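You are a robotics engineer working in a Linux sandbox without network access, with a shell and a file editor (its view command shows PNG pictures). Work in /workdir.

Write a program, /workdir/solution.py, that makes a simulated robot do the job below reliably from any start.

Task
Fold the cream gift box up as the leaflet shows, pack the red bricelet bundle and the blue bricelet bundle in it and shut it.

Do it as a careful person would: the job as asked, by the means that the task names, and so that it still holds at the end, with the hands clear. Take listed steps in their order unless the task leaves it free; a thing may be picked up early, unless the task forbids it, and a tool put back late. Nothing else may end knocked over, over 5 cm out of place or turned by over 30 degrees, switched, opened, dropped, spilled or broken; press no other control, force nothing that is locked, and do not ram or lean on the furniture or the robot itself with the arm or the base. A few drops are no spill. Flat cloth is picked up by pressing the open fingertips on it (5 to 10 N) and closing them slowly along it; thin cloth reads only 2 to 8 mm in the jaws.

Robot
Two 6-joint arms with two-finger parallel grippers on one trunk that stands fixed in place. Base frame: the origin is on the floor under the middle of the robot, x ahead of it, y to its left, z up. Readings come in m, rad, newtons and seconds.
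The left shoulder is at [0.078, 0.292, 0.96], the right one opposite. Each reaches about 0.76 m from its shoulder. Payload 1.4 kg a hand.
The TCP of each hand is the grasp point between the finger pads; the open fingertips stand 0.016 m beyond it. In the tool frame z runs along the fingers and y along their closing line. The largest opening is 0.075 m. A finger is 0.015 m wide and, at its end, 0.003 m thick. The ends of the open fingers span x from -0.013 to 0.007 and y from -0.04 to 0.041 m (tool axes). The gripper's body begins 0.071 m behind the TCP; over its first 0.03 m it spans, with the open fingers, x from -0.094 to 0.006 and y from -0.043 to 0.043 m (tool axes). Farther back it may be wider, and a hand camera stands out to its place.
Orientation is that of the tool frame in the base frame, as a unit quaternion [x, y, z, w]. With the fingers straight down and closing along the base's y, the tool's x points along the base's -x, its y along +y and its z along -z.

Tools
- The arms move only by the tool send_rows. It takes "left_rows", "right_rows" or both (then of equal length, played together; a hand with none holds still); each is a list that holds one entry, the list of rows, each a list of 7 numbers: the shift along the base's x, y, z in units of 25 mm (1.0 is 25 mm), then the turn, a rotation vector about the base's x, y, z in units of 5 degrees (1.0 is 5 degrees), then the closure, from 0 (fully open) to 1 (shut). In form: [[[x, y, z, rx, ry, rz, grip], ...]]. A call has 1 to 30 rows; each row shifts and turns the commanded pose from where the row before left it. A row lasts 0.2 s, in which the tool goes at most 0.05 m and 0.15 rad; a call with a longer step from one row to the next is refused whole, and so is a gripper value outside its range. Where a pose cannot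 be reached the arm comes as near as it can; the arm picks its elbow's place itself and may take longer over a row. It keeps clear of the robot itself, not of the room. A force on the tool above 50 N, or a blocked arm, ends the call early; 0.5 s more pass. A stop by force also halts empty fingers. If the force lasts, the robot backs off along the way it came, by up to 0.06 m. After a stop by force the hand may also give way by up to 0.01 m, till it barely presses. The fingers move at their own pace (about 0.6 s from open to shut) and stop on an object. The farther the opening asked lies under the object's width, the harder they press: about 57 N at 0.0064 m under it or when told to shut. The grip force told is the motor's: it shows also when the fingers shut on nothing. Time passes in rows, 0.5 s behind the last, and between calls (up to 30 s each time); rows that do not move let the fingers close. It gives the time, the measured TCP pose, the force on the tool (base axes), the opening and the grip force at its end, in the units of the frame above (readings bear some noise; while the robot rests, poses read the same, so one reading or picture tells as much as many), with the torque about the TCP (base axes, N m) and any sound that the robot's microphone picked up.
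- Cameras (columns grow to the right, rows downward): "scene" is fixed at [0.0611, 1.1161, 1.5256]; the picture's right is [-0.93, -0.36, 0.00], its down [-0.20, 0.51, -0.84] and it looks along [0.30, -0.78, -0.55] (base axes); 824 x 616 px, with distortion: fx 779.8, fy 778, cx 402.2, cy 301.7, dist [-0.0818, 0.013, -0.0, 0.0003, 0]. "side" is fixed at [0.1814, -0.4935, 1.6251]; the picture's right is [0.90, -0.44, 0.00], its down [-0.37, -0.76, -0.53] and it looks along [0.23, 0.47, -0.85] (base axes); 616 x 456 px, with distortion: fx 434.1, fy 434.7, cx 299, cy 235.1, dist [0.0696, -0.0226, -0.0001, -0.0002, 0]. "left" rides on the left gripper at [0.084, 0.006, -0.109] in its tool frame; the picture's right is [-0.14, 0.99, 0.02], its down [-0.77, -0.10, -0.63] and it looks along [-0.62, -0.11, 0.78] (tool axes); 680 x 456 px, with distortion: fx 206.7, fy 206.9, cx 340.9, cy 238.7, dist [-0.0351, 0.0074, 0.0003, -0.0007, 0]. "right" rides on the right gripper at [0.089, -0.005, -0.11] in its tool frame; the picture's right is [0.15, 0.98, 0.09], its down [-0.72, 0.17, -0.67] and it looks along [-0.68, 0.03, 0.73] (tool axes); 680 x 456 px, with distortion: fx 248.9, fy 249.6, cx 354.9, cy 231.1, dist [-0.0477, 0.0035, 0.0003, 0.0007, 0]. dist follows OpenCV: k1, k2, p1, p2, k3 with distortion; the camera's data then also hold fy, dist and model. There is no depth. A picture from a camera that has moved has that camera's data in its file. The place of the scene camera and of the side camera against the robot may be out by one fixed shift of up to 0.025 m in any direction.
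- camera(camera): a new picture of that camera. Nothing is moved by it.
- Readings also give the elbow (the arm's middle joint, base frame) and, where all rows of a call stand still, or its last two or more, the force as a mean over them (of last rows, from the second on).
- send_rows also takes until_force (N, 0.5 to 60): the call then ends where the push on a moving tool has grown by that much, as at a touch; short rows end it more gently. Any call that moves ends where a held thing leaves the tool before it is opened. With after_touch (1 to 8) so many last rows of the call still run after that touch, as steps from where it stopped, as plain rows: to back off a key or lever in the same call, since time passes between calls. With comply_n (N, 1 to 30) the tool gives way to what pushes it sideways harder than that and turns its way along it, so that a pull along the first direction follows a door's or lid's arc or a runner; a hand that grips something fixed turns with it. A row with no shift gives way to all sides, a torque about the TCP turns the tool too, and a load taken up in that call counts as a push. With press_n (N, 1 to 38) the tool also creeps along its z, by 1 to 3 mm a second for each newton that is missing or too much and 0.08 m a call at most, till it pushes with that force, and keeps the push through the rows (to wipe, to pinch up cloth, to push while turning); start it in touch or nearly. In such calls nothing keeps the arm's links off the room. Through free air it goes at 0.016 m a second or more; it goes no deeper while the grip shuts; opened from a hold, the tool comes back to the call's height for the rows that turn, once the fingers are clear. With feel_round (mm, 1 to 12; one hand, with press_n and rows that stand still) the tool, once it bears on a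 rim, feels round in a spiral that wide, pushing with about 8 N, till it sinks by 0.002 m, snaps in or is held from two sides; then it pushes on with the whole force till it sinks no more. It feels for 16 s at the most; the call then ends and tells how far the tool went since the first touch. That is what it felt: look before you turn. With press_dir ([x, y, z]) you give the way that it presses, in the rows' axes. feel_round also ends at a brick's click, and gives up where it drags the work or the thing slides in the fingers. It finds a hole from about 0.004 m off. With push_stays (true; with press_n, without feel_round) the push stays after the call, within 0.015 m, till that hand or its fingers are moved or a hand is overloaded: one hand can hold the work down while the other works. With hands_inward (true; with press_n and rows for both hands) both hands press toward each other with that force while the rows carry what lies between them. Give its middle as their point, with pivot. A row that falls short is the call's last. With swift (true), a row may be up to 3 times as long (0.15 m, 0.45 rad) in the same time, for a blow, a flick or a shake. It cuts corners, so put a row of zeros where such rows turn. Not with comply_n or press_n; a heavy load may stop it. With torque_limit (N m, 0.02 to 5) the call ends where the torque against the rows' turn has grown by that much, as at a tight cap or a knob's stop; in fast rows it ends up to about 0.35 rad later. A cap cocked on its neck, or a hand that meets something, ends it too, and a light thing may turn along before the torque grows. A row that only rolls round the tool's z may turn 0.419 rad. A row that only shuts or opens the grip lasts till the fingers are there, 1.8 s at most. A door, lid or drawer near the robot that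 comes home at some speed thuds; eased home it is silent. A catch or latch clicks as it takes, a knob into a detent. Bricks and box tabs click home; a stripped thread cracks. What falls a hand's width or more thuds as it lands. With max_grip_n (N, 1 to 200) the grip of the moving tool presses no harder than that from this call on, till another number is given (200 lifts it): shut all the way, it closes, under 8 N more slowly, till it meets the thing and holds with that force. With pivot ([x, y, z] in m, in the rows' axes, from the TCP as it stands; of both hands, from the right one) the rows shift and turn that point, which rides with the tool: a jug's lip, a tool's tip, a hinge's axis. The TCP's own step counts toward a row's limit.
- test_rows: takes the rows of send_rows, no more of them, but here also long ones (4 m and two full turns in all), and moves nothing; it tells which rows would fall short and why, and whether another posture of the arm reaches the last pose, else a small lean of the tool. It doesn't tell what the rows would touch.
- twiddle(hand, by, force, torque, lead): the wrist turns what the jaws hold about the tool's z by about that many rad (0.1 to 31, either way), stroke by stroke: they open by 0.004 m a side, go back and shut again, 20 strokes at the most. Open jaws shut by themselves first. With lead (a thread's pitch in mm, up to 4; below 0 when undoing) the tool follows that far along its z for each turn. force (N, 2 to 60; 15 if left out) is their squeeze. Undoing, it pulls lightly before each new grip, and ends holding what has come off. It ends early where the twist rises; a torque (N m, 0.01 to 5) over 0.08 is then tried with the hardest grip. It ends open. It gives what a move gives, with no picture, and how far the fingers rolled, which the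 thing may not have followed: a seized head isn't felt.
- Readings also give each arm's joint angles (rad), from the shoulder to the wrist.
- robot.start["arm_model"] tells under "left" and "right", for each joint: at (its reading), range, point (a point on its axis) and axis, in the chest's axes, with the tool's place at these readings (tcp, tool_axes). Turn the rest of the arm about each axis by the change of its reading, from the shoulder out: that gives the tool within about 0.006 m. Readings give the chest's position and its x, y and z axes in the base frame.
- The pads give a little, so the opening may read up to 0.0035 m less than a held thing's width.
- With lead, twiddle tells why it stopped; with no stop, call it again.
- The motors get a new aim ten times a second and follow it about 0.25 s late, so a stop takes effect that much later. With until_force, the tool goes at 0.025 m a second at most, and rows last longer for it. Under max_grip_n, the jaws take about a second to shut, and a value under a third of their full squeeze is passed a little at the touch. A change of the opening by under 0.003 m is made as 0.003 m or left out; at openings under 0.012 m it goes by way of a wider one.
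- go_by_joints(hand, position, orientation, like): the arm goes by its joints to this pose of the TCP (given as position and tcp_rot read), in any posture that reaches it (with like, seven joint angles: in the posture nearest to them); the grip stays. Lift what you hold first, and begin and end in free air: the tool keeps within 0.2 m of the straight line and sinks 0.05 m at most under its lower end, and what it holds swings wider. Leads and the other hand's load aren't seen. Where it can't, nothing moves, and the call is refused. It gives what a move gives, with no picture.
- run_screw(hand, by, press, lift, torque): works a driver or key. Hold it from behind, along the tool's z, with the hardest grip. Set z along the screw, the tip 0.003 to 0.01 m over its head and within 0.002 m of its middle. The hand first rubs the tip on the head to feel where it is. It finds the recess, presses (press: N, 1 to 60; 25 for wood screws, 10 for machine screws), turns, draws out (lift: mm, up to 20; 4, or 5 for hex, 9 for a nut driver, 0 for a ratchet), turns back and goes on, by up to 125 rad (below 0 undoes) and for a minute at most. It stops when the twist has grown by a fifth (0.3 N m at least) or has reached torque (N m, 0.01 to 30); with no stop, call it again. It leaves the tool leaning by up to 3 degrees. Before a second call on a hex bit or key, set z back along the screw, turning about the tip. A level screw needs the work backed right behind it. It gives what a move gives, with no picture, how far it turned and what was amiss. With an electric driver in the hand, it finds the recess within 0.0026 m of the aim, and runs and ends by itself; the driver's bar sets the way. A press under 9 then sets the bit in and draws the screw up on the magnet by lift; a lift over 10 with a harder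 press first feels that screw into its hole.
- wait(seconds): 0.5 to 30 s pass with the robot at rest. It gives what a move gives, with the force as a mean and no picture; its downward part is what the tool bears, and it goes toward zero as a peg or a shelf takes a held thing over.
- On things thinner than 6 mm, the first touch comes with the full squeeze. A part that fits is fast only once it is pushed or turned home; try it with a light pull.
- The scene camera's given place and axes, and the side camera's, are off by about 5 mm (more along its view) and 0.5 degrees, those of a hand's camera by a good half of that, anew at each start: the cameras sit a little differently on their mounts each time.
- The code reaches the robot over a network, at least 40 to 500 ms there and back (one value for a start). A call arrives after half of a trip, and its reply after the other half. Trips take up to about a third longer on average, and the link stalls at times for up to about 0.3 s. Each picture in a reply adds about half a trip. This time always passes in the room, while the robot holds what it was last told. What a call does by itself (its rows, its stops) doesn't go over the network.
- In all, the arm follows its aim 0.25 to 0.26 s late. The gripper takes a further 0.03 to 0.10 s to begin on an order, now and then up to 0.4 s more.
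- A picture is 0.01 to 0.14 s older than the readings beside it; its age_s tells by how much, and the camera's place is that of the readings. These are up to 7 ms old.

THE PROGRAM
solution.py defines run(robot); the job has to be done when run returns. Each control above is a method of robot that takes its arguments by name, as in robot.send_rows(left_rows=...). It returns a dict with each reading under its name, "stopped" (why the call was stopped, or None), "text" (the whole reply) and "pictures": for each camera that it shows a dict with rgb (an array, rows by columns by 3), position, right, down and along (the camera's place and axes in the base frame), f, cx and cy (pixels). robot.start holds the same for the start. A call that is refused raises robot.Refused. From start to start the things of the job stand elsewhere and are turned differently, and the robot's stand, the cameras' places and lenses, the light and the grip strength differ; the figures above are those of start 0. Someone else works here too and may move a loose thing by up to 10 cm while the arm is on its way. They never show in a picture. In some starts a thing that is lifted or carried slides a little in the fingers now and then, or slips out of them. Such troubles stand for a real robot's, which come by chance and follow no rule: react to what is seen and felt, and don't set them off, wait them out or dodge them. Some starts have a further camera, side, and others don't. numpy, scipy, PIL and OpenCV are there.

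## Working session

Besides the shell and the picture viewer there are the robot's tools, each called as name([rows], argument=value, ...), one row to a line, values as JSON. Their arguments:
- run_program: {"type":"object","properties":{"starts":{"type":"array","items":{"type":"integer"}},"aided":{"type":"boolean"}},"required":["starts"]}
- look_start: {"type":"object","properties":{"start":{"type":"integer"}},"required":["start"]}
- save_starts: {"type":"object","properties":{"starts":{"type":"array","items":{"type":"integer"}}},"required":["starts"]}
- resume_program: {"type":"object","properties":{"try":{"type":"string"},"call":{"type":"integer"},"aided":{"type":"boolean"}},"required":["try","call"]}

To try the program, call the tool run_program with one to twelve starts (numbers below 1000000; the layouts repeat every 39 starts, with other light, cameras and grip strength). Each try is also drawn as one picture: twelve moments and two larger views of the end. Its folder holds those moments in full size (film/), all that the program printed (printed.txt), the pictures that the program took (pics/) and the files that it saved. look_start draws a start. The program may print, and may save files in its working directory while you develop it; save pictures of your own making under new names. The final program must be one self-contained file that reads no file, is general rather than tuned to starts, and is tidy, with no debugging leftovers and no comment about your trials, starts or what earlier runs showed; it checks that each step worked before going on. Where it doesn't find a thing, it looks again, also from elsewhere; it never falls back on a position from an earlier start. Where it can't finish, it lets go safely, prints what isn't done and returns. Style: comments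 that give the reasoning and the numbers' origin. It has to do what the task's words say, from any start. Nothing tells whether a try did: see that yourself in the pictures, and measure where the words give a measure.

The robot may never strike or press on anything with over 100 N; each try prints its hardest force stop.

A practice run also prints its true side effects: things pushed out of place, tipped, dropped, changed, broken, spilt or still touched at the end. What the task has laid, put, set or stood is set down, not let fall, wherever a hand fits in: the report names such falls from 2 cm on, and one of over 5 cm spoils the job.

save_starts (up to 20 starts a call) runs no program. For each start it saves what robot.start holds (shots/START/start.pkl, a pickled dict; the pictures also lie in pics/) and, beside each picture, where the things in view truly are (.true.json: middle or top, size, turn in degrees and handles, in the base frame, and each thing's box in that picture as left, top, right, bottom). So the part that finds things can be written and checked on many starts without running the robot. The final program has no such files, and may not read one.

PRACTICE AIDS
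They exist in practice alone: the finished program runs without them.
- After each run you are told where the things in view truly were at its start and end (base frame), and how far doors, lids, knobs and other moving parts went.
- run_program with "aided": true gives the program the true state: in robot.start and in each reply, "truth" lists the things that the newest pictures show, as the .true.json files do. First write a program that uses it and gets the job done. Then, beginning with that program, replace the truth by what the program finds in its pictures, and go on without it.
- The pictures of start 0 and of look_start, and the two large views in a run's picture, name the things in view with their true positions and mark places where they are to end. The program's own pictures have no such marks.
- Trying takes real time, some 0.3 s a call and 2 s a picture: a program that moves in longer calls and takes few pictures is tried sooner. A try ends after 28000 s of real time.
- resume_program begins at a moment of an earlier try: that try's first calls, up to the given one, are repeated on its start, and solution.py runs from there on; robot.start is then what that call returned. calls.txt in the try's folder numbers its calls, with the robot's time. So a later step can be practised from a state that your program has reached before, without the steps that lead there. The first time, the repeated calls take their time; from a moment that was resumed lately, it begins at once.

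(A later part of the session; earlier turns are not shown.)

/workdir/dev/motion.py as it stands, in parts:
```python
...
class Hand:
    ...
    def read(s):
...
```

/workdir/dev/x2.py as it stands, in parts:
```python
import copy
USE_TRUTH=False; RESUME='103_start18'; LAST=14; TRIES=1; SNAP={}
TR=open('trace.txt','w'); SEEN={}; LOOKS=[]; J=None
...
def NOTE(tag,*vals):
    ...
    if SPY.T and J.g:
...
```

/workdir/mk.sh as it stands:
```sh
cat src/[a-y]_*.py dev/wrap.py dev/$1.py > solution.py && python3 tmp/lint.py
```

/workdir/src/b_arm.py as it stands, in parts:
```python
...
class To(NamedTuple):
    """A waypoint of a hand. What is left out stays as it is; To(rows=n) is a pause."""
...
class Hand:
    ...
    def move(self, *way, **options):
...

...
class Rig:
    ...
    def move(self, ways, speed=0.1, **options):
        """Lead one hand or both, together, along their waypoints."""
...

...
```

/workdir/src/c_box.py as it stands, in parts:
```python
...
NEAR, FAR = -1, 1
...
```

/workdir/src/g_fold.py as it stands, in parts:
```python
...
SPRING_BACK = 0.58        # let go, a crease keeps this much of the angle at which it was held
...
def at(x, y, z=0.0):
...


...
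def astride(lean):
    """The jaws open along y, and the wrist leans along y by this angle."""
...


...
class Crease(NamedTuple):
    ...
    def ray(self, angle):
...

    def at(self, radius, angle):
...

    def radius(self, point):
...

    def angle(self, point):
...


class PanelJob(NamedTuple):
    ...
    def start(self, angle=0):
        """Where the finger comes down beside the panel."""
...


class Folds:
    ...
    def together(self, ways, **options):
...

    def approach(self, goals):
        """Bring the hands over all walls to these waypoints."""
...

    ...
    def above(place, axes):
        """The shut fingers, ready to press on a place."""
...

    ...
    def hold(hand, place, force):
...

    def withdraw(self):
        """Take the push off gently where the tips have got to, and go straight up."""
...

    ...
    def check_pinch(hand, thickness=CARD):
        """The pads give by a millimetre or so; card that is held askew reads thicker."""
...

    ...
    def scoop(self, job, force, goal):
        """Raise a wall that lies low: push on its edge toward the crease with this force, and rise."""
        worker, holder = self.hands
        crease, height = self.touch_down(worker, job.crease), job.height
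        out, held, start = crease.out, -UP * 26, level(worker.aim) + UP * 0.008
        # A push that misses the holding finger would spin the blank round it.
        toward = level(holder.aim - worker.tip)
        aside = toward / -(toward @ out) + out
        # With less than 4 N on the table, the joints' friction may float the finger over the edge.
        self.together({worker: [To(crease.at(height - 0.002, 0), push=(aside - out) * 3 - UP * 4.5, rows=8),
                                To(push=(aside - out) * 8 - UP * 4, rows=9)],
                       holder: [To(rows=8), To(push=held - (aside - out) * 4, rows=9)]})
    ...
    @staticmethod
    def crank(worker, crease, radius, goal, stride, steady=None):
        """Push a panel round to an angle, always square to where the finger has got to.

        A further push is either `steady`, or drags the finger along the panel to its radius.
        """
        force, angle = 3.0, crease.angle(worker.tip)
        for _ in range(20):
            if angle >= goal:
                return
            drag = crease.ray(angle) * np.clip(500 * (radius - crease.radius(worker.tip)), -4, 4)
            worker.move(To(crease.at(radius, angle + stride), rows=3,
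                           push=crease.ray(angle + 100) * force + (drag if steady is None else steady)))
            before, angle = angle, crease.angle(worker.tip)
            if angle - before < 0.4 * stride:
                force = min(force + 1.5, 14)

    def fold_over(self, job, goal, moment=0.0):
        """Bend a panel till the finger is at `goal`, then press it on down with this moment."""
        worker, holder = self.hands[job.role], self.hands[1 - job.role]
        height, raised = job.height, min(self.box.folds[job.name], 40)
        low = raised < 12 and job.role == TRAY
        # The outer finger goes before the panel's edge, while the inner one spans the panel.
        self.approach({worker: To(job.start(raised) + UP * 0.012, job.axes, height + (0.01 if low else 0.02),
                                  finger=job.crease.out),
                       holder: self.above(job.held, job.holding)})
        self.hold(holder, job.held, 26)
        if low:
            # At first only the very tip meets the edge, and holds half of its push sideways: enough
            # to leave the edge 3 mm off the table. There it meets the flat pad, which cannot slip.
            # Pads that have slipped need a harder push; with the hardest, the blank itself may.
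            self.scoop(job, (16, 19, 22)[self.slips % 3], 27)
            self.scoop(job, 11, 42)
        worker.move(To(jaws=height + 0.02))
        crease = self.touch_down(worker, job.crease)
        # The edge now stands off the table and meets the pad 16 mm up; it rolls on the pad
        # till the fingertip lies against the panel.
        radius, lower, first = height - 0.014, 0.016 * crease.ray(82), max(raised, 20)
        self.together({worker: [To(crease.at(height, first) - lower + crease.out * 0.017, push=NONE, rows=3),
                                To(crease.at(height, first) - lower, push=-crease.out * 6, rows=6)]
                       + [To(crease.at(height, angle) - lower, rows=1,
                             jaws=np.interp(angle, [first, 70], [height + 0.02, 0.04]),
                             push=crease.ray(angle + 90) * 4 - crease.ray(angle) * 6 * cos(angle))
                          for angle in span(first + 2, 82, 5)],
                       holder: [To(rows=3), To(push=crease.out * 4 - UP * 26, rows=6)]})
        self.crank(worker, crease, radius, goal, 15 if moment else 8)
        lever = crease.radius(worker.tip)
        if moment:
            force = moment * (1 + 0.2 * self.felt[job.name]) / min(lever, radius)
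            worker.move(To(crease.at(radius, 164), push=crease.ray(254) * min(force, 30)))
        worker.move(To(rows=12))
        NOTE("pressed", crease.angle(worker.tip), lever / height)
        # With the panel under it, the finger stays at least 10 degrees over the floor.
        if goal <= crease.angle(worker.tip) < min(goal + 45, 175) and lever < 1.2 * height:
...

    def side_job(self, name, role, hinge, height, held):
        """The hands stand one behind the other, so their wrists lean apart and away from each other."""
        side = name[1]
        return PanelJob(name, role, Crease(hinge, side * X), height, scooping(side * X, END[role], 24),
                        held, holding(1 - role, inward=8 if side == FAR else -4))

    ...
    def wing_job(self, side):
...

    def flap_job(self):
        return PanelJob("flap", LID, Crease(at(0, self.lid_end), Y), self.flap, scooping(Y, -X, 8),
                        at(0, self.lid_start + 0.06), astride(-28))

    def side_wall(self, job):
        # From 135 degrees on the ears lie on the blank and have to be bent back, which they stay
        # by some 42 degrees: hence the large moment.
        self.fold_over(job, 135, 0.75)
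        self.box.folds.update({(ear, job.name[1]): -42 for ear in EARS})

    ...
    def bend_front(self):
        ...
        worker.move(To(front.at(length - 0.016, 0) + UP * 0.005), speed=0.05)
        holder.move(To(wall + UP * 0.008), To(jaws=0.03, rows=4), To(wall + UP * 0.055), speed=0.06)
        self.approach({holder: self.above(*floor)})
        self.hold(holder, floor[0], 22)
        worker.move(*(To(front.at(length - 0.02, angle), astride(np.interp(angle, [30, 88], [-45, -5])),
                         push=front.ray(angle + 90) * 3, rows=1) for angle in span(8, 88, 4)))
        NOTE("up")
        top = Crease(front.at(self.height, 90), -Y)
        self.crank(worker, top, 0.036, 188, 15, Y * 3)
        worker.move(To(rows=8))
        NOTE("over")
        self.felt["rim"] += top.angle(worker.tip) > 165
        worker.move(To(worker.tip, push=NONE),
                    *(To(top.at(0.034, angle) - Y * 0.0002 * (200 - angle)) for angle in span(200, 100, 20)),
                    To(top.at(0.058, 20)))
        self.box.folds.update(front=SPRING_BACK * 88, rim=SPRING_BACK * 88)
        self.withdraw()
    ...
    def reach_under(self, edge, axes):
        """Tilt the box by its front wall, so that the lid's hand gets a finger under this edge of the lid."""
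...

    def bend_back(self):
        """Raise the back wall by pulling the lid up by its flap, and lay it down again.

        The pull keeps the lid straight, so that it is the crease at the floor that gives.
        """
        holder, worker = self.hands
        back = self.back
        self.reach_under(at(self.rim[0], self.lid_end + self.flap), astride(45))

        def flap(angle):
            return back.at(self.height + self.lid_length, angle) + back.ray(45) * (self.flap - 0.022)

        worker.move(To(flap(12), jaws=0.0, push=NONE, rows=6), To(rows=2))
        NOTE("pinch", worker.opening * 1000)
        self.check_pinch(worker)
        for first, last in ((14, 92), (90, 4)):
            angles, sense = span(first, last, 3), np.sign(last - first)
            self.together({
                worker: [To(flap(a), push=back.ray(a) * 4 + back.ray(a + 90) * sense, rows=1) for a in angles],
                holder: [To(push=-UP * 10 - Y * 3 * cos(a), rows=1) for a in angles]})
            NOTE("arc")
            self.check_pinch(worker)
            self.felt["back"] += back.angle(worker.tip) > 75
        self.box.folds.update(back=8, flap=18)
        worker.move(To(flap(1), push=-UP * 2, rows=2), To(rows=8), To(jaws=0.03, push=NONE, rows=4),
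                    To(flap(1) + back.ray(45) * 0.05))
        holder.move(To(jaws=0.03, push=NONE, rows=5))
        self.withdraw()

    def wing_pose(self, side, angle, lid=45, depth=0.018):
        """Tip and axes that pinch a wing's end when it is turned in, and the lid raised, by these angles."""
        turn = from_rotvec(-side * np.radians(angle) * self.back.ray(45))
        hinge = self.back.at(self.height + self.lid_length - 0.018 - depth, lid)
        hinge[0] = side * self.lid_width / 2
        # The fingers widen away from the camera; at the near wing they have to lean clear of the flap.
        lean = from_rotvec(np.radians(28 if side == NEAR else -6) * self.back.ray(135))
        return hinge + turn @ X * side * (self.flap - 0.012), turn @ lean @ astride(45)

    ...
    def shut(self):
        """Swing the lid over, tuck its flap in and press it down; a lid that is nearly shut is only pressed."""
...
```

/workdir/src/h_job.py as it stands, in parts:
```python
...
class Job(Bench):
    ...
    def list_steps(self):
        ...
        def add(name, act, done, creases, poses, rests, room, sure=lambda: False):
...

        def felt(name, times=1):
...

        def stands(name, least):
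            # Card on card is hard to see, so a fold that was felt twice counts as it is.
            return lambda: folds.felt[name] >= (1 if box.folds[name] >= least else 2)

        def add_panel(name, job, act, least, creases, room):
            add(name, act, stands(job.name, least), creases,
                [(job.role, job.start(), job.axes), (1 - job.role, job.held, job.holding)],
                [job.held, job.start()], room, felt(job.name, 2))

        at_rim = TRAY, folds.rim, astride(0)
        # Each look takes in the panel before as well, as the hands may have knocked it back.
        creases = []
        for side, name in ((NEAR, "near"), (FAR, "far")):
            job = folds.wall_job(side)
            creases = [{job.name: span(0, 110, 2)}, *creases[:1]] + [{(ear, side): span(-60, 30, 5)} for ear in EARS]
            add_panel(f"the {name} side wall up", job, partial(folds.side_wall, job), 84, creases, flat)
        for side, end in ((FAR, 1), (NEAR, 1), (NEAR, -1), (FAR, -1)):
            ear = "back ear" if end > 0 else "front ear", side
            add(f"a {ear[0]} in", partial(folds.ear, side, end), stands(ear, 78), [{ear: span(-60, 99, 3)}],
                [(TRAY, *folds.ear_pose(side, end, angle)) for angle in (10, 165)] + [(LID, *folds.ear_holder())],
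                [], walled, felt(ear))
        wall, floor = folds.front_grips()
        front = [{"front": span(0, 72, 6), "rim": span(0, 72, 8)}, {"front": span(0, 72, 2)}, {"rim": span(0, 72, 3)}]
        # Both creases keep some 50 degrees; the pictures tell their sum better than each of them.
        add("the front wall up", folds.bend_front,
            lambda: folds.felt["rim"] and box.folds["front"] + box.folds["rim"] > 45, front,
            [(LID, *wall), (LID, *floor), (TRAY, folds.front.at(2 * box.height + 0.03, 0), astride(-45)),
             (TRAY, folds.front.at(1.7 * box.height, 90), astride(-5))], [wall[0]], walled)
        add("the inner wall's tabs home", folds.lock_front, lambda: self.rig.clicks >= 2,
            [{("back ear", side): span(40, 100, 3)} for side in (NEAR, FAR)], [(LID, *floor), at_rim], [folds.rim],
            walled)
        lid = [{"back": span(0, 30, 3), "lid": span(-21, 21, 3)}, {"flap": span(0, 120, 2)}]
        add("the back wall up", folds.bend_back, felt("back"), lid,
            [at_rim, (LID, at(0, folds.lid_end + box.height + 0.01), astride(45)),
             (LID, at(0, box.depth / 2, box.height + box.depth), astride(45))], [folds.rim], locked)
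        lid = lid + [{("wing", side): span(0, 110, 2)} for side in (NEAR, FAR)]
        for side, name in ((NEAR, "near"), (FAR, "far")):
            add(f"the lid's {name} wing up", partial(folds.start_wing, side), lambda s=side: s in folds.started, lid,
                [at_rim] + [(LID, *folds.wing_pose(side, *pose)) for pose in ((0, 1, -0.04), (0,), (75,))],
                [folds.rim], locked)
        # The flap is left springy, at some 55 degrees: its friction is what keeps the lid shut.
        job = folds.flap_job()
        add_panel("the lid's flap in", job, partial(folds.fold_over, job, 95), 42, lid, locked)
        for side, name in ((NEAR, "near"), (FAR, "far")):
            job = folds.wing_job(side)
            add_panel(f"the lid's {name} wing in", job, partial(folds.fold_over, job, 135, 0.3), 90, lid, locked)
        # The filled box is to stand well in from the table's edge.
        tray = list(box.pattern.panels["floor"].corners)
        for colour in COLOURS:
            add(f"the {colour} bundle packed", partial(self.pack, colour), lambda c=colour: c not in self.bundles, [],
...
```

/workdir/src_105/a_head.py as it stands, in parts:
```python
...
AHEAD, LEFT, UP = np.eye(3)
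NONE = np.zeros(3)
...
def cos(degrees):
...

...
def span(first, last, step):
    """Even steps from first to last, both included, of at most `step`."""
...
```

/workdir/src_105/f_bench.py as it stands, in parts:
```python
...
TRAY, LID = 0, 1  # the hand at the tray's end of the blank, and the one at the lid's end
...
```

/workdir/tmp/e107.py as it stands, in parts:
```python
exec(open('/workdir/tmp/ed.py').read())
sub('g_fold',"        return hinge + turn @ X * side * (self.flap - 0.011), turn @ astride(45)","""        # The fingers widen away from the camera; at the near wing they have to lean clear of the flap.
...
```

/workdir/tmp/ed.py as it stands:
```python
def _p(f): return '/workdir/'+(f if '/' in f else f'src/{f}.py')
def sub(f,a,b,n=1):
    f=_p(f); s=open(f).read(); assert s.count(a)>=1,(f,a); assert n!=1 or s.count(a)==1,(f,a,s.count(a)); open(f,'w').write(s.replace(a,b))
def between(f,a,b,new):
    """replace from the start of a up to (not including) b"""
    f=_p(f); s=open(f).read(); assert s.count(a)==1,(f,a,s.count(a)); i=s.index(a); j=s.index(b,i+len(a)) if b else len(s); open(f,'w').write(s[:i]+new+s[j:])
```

```bash
cd /workdir && cat > tmp/e108.py <<'EOF'
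exec(open('/workdir/tmp/ed.py').read())
between('g_fold',"    def flap_job(","    def side_wall(","")
between('g_fold',"    def fold_over(","            # At first only the very tip",'''    def fold_over(self, job, moment, flat=False):
        """Bend a panel over and press it down with this moment; one that lies flat is scooped up first."""
        worker, holder = self.hands[job.role], self.hands[1 - job.role]
        height, raised = job.height, min(self.box.folds[job.name], 40)
        # The outer finger goes before the panel's edge, while the inner one spans the panel.
        self.approach({worker: To(job.start(raised) + UP * 0.012, job.axes, height + (0.01 if flat else 0.02),
                                  finger=job.crease.out),
                       holder: self.above(job.held, job.holding)})
        self.hold(holder, job.held, 26)
        if flat:
''')
between('g_fold',"        self.crank(worker, crease, radius, goal, 15 if","    def side_job(",'''        self.crank(worker, crease, radius, 135)
        lever = crease.radius(worker.tip)
        force = moment * (1 + 0.2 * self.felt[job.name]) / min(lever, radius)
        worker.move(To(crease.at(radius, 164), push=crease.ray(254) * min(force, 30)), To(rows=14))
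        NOTE("pressed", crease.angle(worker.tip), lever / height)
        # With the panel under it, the finger stays some degrees over the floor.
        if 135 <= crease.angle(worker.tip) < 178 and lever < 1.2 * height:
            self.felt[job.name] += 1
            self.box.folds[job.name] = SPRING_BACK * crease.angle(worker.tip)
        self.together({worker: [To(worker.tip, push=NONE)]
                       + [To(crease.at(radius, angle)) for angle in span(125, 70, 25)]
                       + [To(crease.at(height + 0.015, 75))],
                       holder: [To(push=-UP * 14, rows=5)]}, speed=0.05)
        self.withdraw()

''')
sub('g_fold',"self.fold_over(job, 135, 0.75)","self.fold_over(job, 0.75, flat=self.box.folds[job.name] < 12)")
sub('g_fold',"def crank(worker, crease, radius, goal, stride, steady=None):","def crank(worker, crease, radius, goal, steady=None):")
sub('g_fold',"angle + stride","angle + 15")
sub('g_fold',"angle - before < 0.4 * stride","angle - before < 6")
sub('g_fold',"188, 15, Y * 3","188, Y * 3")
sub('g_fold',"""        worker, holder = self.hands
        crease, height = self.touch_down""","""        worker, holder = self.hands[job.role], self.hands[1 - job.role]
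        crease, height = self.touch_down""")
between('g_fold',"    def bend_back(self):","    def wing_pose(",'''    def flap_pose(self, lid, angle=45, out=0.0):
        """Tip and axes that pinch the flap when the lid and it are raised from the table by these angles."""
        foot = self.back.at(self.height + self.lid_length, lid)
        return foot + self.back.ray(angle) * (self.flap - 0.022 + out), astride(90 - angle)

    def pinch_flap(self):
        self.reach_under(at(self.rim[0], self.lid_end + self.flap), astride(45))
        self.hands[LID].move(To(*self.flap_pose(12), 0.0, NONE, rows=6), To(rows=2))
        NOTE("pinch", self.hands[LID].opening * 1000)
        self.check_pinch(self.hands[LID])

    def leave_flap(self, angle):
        holder, worker = self.hands
        worker.move(To(*self.flap_pose(1, angle), twist=NONE), To(jaws=0.03, push=NONE, rows=4),
                    To(*self.flap_pose(1, angle, 0.05)))
        holder.move(To(jaws=0.03, push=NONE, rows=5))
        self.withdraw()

    def bend_back(self):
        """Raise the back wall by pulling the lid up by its flap, and lay it down again.

        The pull keeps the lid straight, so that it is the crease at the floor that gives.
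        """
        holder, worker = self.hands
        back = self.back
        self.pinch_flap()
        for first, last in ((14, 92), (90, 4)):
            angles, sense = span(first, last, 3), np.sign(last - first)
            self.together({
                worker: [To(*self.flap_pose(a), push=back.ray(a) * 4 + back.ray(a + 90) * sense, rows=1)
                         for a in angles],
                holder: [To(push=-UP * 10 - Y * 3 * cos(a), rows=1) for a in angles]})
            NOTE("arc")
            self.check_pinch(worker)
            self.felt["back"] += back.angle(worker.tip) > 75
        self.box.folds.update(back=8, flap=18)
        self.leave_flap(45)

    def bend_flap(self):
        """The flap is left springy, at some 57 degrees: its friction is what keeps the lid shut."""
        worker = self.hands[LID]
        self.pinch_flap()
        worker.move(To(*self.flap_pose(1), push=-UP * 2),
                    *(To(*self.flap_pose(1, angle), twist=X * 0.25, rows=1) for angle in span(45, 100, 5)),
                    To(rows=10))
        NOTE("bent", worker.opening * 1000)
        self.check_pinch(worker)
        self.felt["flap"] += 1
        self.box.folds["flap"] = SPRING_BACK * 99
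        self.leave_flap(60)

''')
between('h_job',"        # The flap is left springy","        # The filled box is",'''        for side, name in ((NEAR, "near"), (FAR, "far")):
            job = folds.wing_job(side)
            add_panel(f"the lid's {name} wing in", job, partial(folds.fold_over, job, 0.3), 90, lid, locked)
        add("the lid's flap in", folds.bend_flap, stands("flap", 40), lid,
            [at_rim, at_flap, (LID, *folds.flap_pose(1, 100))], [folds.rim], locked, felt("flap", 2))
''')
sub('h_job',"""            [at_rim, (LID, at(0, folds.lid_end + box.height + 0.01), astride(45)),
             (LID, at(0, box.depth / 2, box.height + box.depth), astride(45))], [folds.rim], locked)""","""            [at_rim, at_flap, (LID, at(0, box.depth / 2, box.height + box.depth), astride(45))], [folds.rim], locked)""")
sub('h_job',"        at_rim = TRAY, folds.rim, astride(0)\n","        at_rim, at_flap = (TRAY, folds.rim, astride(0)), (LID, at(0, folds.lid_end + box.height + 0.01), astride(45))\n")
EOF
python3 tmp/e108.py && sed -i "s/RESUME='103_start18'/RESUME='107_start18'/" dev/x2.py && sh mk.sh x2 | grep -v attr
```

```text
(no output)
```

resume_program(try="107_start18", call=488, aided=true)

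```text
start 18: the program ran to its end; ended at 1316 s after 73 calls; force stops 0; side effects: none; picture: runs/108_start18/film.png
truly, at the start (base frame, m): cream gift box middle [0.36, -0.004, 0.744], turned -11.0 degrees; bricelet bundle middle [0.384, 0.414, 0.755], turned -58.0 degrees; cream gift box inside top [0.36, -0.003, 0.745], turned -11.0 degrees; bricelet bundle middle [0.381, -0.304, 0.755], turned -8.0 degrees; cream gift box left back ear middle [0.28, 0.118, 0.744], turned to 0.0 degrees (shut 90.0, open 0.0); cream gift box back wall middle [0.379, 0.1, 0.744], turned to -0.0 degrees (shut 90.0, open 0.0); cream gift box left lid wing middle [0.309, 0.219, 0.744], turned to 0.0 degrees (shut 90.0, open 0.0); cream gift box front wall middle [0.34, -0.109, 0.744], turned to -0.0 degrees (shut 90.0, open 0.0); cream gift box wall top middle [0.335, -0.135, 0.744], turned to -0.0 degrees (shut 90.0, open 0.0); cream gift box inner wall middle [0.33, -0.161, 0.744], turned to -0.0 degrees (shut 90.0, open 0.0); cream gift box lid middle [0.398, 0.199, 0.744], turned to 0.0 degrees (shut 90.0, open 0.0); cream gift box left side middle [0.26, 0.015, 0.744], turned to 0.0 degrees (shut 90.0, open 0.0); cream gift box left front ear middle [0.24, -0.091, 0.744], turned to -0.0 degrees (shut 90.0, open 0.0); cream gift box right front ear middle [0.44, -0.129, 0.744], turned to -0.0 degrees (shut 90.0, open 0.0); cream gift box right back ear middle [0.479, 0.08, 0.744], turned to 0.0 degrees (shut 90.0, open 0.0); cream gift box right side middle [0.46, -0.023, 0.744], turned to 0.0 degrees (shut 90.0, open 0.0)
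truly, at the end (base frame, m): cream gift box middle [0.394, -0.019, 0.744], turned 0.0 degrees; bricelet bundle middle [0.372, 0.453, 0.755], turned 150.0 degrees; cream gift box inside top [0.394, -0.018, 0.745], turned 0.0 degrees; bricelet bundle middle [0.292, -0.542, 0.755], turned -14.0 degrees; cream gift box wall top middle [0.395, -0.098, 0.791], turned to 81.1 degrees (shut 90.0, open 0.0); cream gift box inner wall middle [0.395, -0.095, 0.769], turned to 97.9 degrees (shut 90.0, open 0.0); cream gift box front wall middle [0.395, -0.102, 0.768], turned to 89.5 degrees (shut 90.0, open 0.0); cream gift box right lid wing middle [0.463, 0.189, 0.773], turned to 100.2 degrees (shut 90.0, open 0.0); cream gift box lid middle [0.392, 0.187, 0.755], turned to -1.6 degrees (shut 90.0, open 0.0); cream gift box left lid wing middle [0.322, 0.188, 0.773], turned to 100.7 degrees (shut 90.0, open 0.0); cream gift box lid flap middle [0.392, 0.275, 0.777], turned to 51.2 degrees (shut 90.0, open 0.0); cream gift box left side middle [0.316, -0.02, 0.768], turned to 90.4 degrees (shut 90.0, open 0.0); cream gift box right side middle [0.472, -0.019, 0.768], turned to 90.3 degrees (shut 90.0, open 0.0); cream gift box back wall middle [0.393, 0.087, 0.746], turned to 6.3 degrees (shut 90.0, open 0.0); cream gift box right back ear middle [0.445, 0.059, 0.767], turned to 92.2 degrees (shut 90.0, open 0.0); cream gift box left back ear middle [0.342, 0.058, 0.767], turned to 93.1 degrees (shut 90.0, open 0.0)
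truly, parts that move: cream gift box left back ear turns from 90 (shut) to 0 (open) degrees: 0 at the start, 0 to 93.3 on the way, 93.1 at the end; cream gift box back wall turns from 90 (shut) to 0 (open) degrees: -0 at the start, -0 to 43.7 on the way, 6.3 at the end; cream gift box left lid wing turns from 90 (shut) to 0 (open) degrees: 0 at the start, 0 to 172 on the way, 100.7 at the end; cream gift box front wall turns from 90 (shut) to 0 (open) degrees: -0 at the start, -0 to 90.5 on the way, 89.5 at the end; cream gift box wall top turns from 90 (shut) to 0 (open) degrees: -0 at the start, -0 to 81.5 on the way, 81.1 at the end; cream gift box inner wall turns from 90 (shut) to 0 (open) degrees: -0 at the start, -0 to 100.9 on the way, 97.9 at the end; cream gift box lid turns from 90 (shut) to 0 (open) degrees: 0 at the start, -1.6 to 3.7 on the way, -1.6 at the end; cream gift box left side turns from 90 (shut) to 0 (open) degrees: 0 at the start, 0 to 90.5 on the way, 90.4 at the end
STOP at 14
```

```bash
cd /workdir && grep -v " moved " runs/108_start18/trace.txt
```

```text
== 11 the lid's near wing in #488
#493 down  | front=90 rim=81 inner=98 back=10 flap=17 nW=90 nFE=90 nBE=93 nG=38 fW=90 fFE=90 fBE=92 fG=37 | d0,4,-0 t10 | 34,197,-10 -118,224,-2
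#502 pressed 169 0.552 | nG=172 | d0,4,-0 t10 | 32,199,-10 -54,222,2
#513 look q0.49 433,-143,5 back~6 lid~6 flap~10 nG~100 fG~36 |  | d0,2,0
== 12 the lid's far wing in #513
#516 led 1,2,1 0 |  | d-34,127,-6 | -113,135,33 -81,573,204
#523 look q0.50 387,-20,-1 |  | d1,1,0
#528 down  |  | d1,3,0 t10 | -46,195,-12 121,226,-4
#537 pressed 171 0.575 | fG=172 | d1,3,0 t10 | -44,193,-14 51,224,0
#545 look q0.51 388,-19,0 back~6 lid~6 flap~12 nG~98 fG~102 | fG=100 | d0,1,-0
== 13 the lid's flap in #545
#548 tilt 8.7 |  | d-2,-1,1 t2 | -7,-81,18 -7,342,5
#550 under  |  | d-2,-5,-0 | -9,-84,16 -7,299,6
#551 pinch 2 | back=15 flap=29 | d-2,1,1 | -8,-78,16 -3,285,55
#552 bent 2 | back=4 flap=97 | d-2,1,1 | -8,-78,16 -6,283,16
#561 look q0.54 386,-24,0 back~3 lid~3 flap~48 nG~98 fG~102 | back=6 flap=51 | d0,1,-0
  >> STOP at 14
```

```bash
cd /workdir && cat > tmp/e109.py <<'EOF'
exec(open('/workdir/tmp/ed.py').read())
sub('g_fold',"span(45, 100, 5)","span(45, 106, 5)")
sub('g_fold','self.box.folds["flap"] = SPRING_BACK * 99','self.box.folds["flap"] = 57')
sub('h_job',"folds.flap_pose(1, 100)","folds.flap_pose(1, 106)")
EOF
python3 tmp/e109.py && sed -i "s/RESUME='107_start18'; LAST=14; TRIES=1/RESUME=None; LAST=99; TRIES=6/" dev/x2.py && sh mk.sh x2 | grep -v attr
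cat > tmp/s.sh <<'EOF'
python3 /workdir/tmp/sum.py "$@" | sed -E 's/ (n|f)(FE|BE)-?[0-9]+(\/-?[0-9]+)?//g; s/\[([0-9]+)#[0-9]+\]/[\1]/g; s/ moved-?[0-9],-?[0-9]\b//g'
EOF
rm -rf src_109; cp -r src src_109; cat tmp/sum.py
```

```text
# compact summary of traces: python3 tmp/sum.py 080 [081..]
import sys,glob,re
for pat in sys.argv[1:]:
  for d in sorted(glob.glob(f'/workdir/runs/{pat}*')):
    out=[]
    for l in open(d+'/trace.txt'):
        l=l.rstrip(); p=[x.strip() for x in l.split('|')]; w=l.split()
        if l.startswith('=='): out.append(f'[{w[1]}{w[-1]}]')
        elif 'HEARD' in l: out.append('click' if 'click' in l else l.strip())
        elif '>>' in l and 'approached as far' in l: out.append('!!')
        elif w[1:3]==['fix','step'] or w[1:2]==['close'] and len(w[2])<6 and ',' in w[2]: pass
        elif '>>' in l: out.append('!!'+(l.split(': ',1)[-1] if 'short by' not in l else l[l.find('[')+2:][:5]+l[l.find('('):].split(' m and')[0]).replace('not yet as it should be','NY').replace('a move ended early','').replace("the finger has lost the panel's edge",'LOST').replace('the arm would meet the','MEET').strip())
        elif l[:1]!='#': pass
        elif w[1]=='survey': out.append(p[0].split(' ',2)[2])
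        elif w[1]=='scoop': out.append('s'+w[3].split('.')[0])
        elif w[1]=='look':
            t=dict(x.split('=') for x in p[1].split()) if len(p)>1 else {}
            e=[f"{k}{v}"+(f"/{t[k]}" if k in t else '') for k,v in (x.split('~') for x in w if '~' in x)]
            dd=[int(x) for x in p[2].split()[0][1:].split(',')] if len(p)>2 else [0]
            q=float(w[2][1:])
            out.append(' '.join(e+([p[2]] if max(map(abs,dd))>4 else [])+([w[2]] if q<.25 else [])) or '.')
        elif w[1] in('close','grip','rake','packed','slip','fix','rim','moved'): out.append(w[1]+(w[2] if w[2]!='|' else ''))
    t=open(d+'/printed.txt').read()
    print(d.split('/')[-1],' '.join(out),t[t.find('Traceback'):] if 'Error' in t else '')
```

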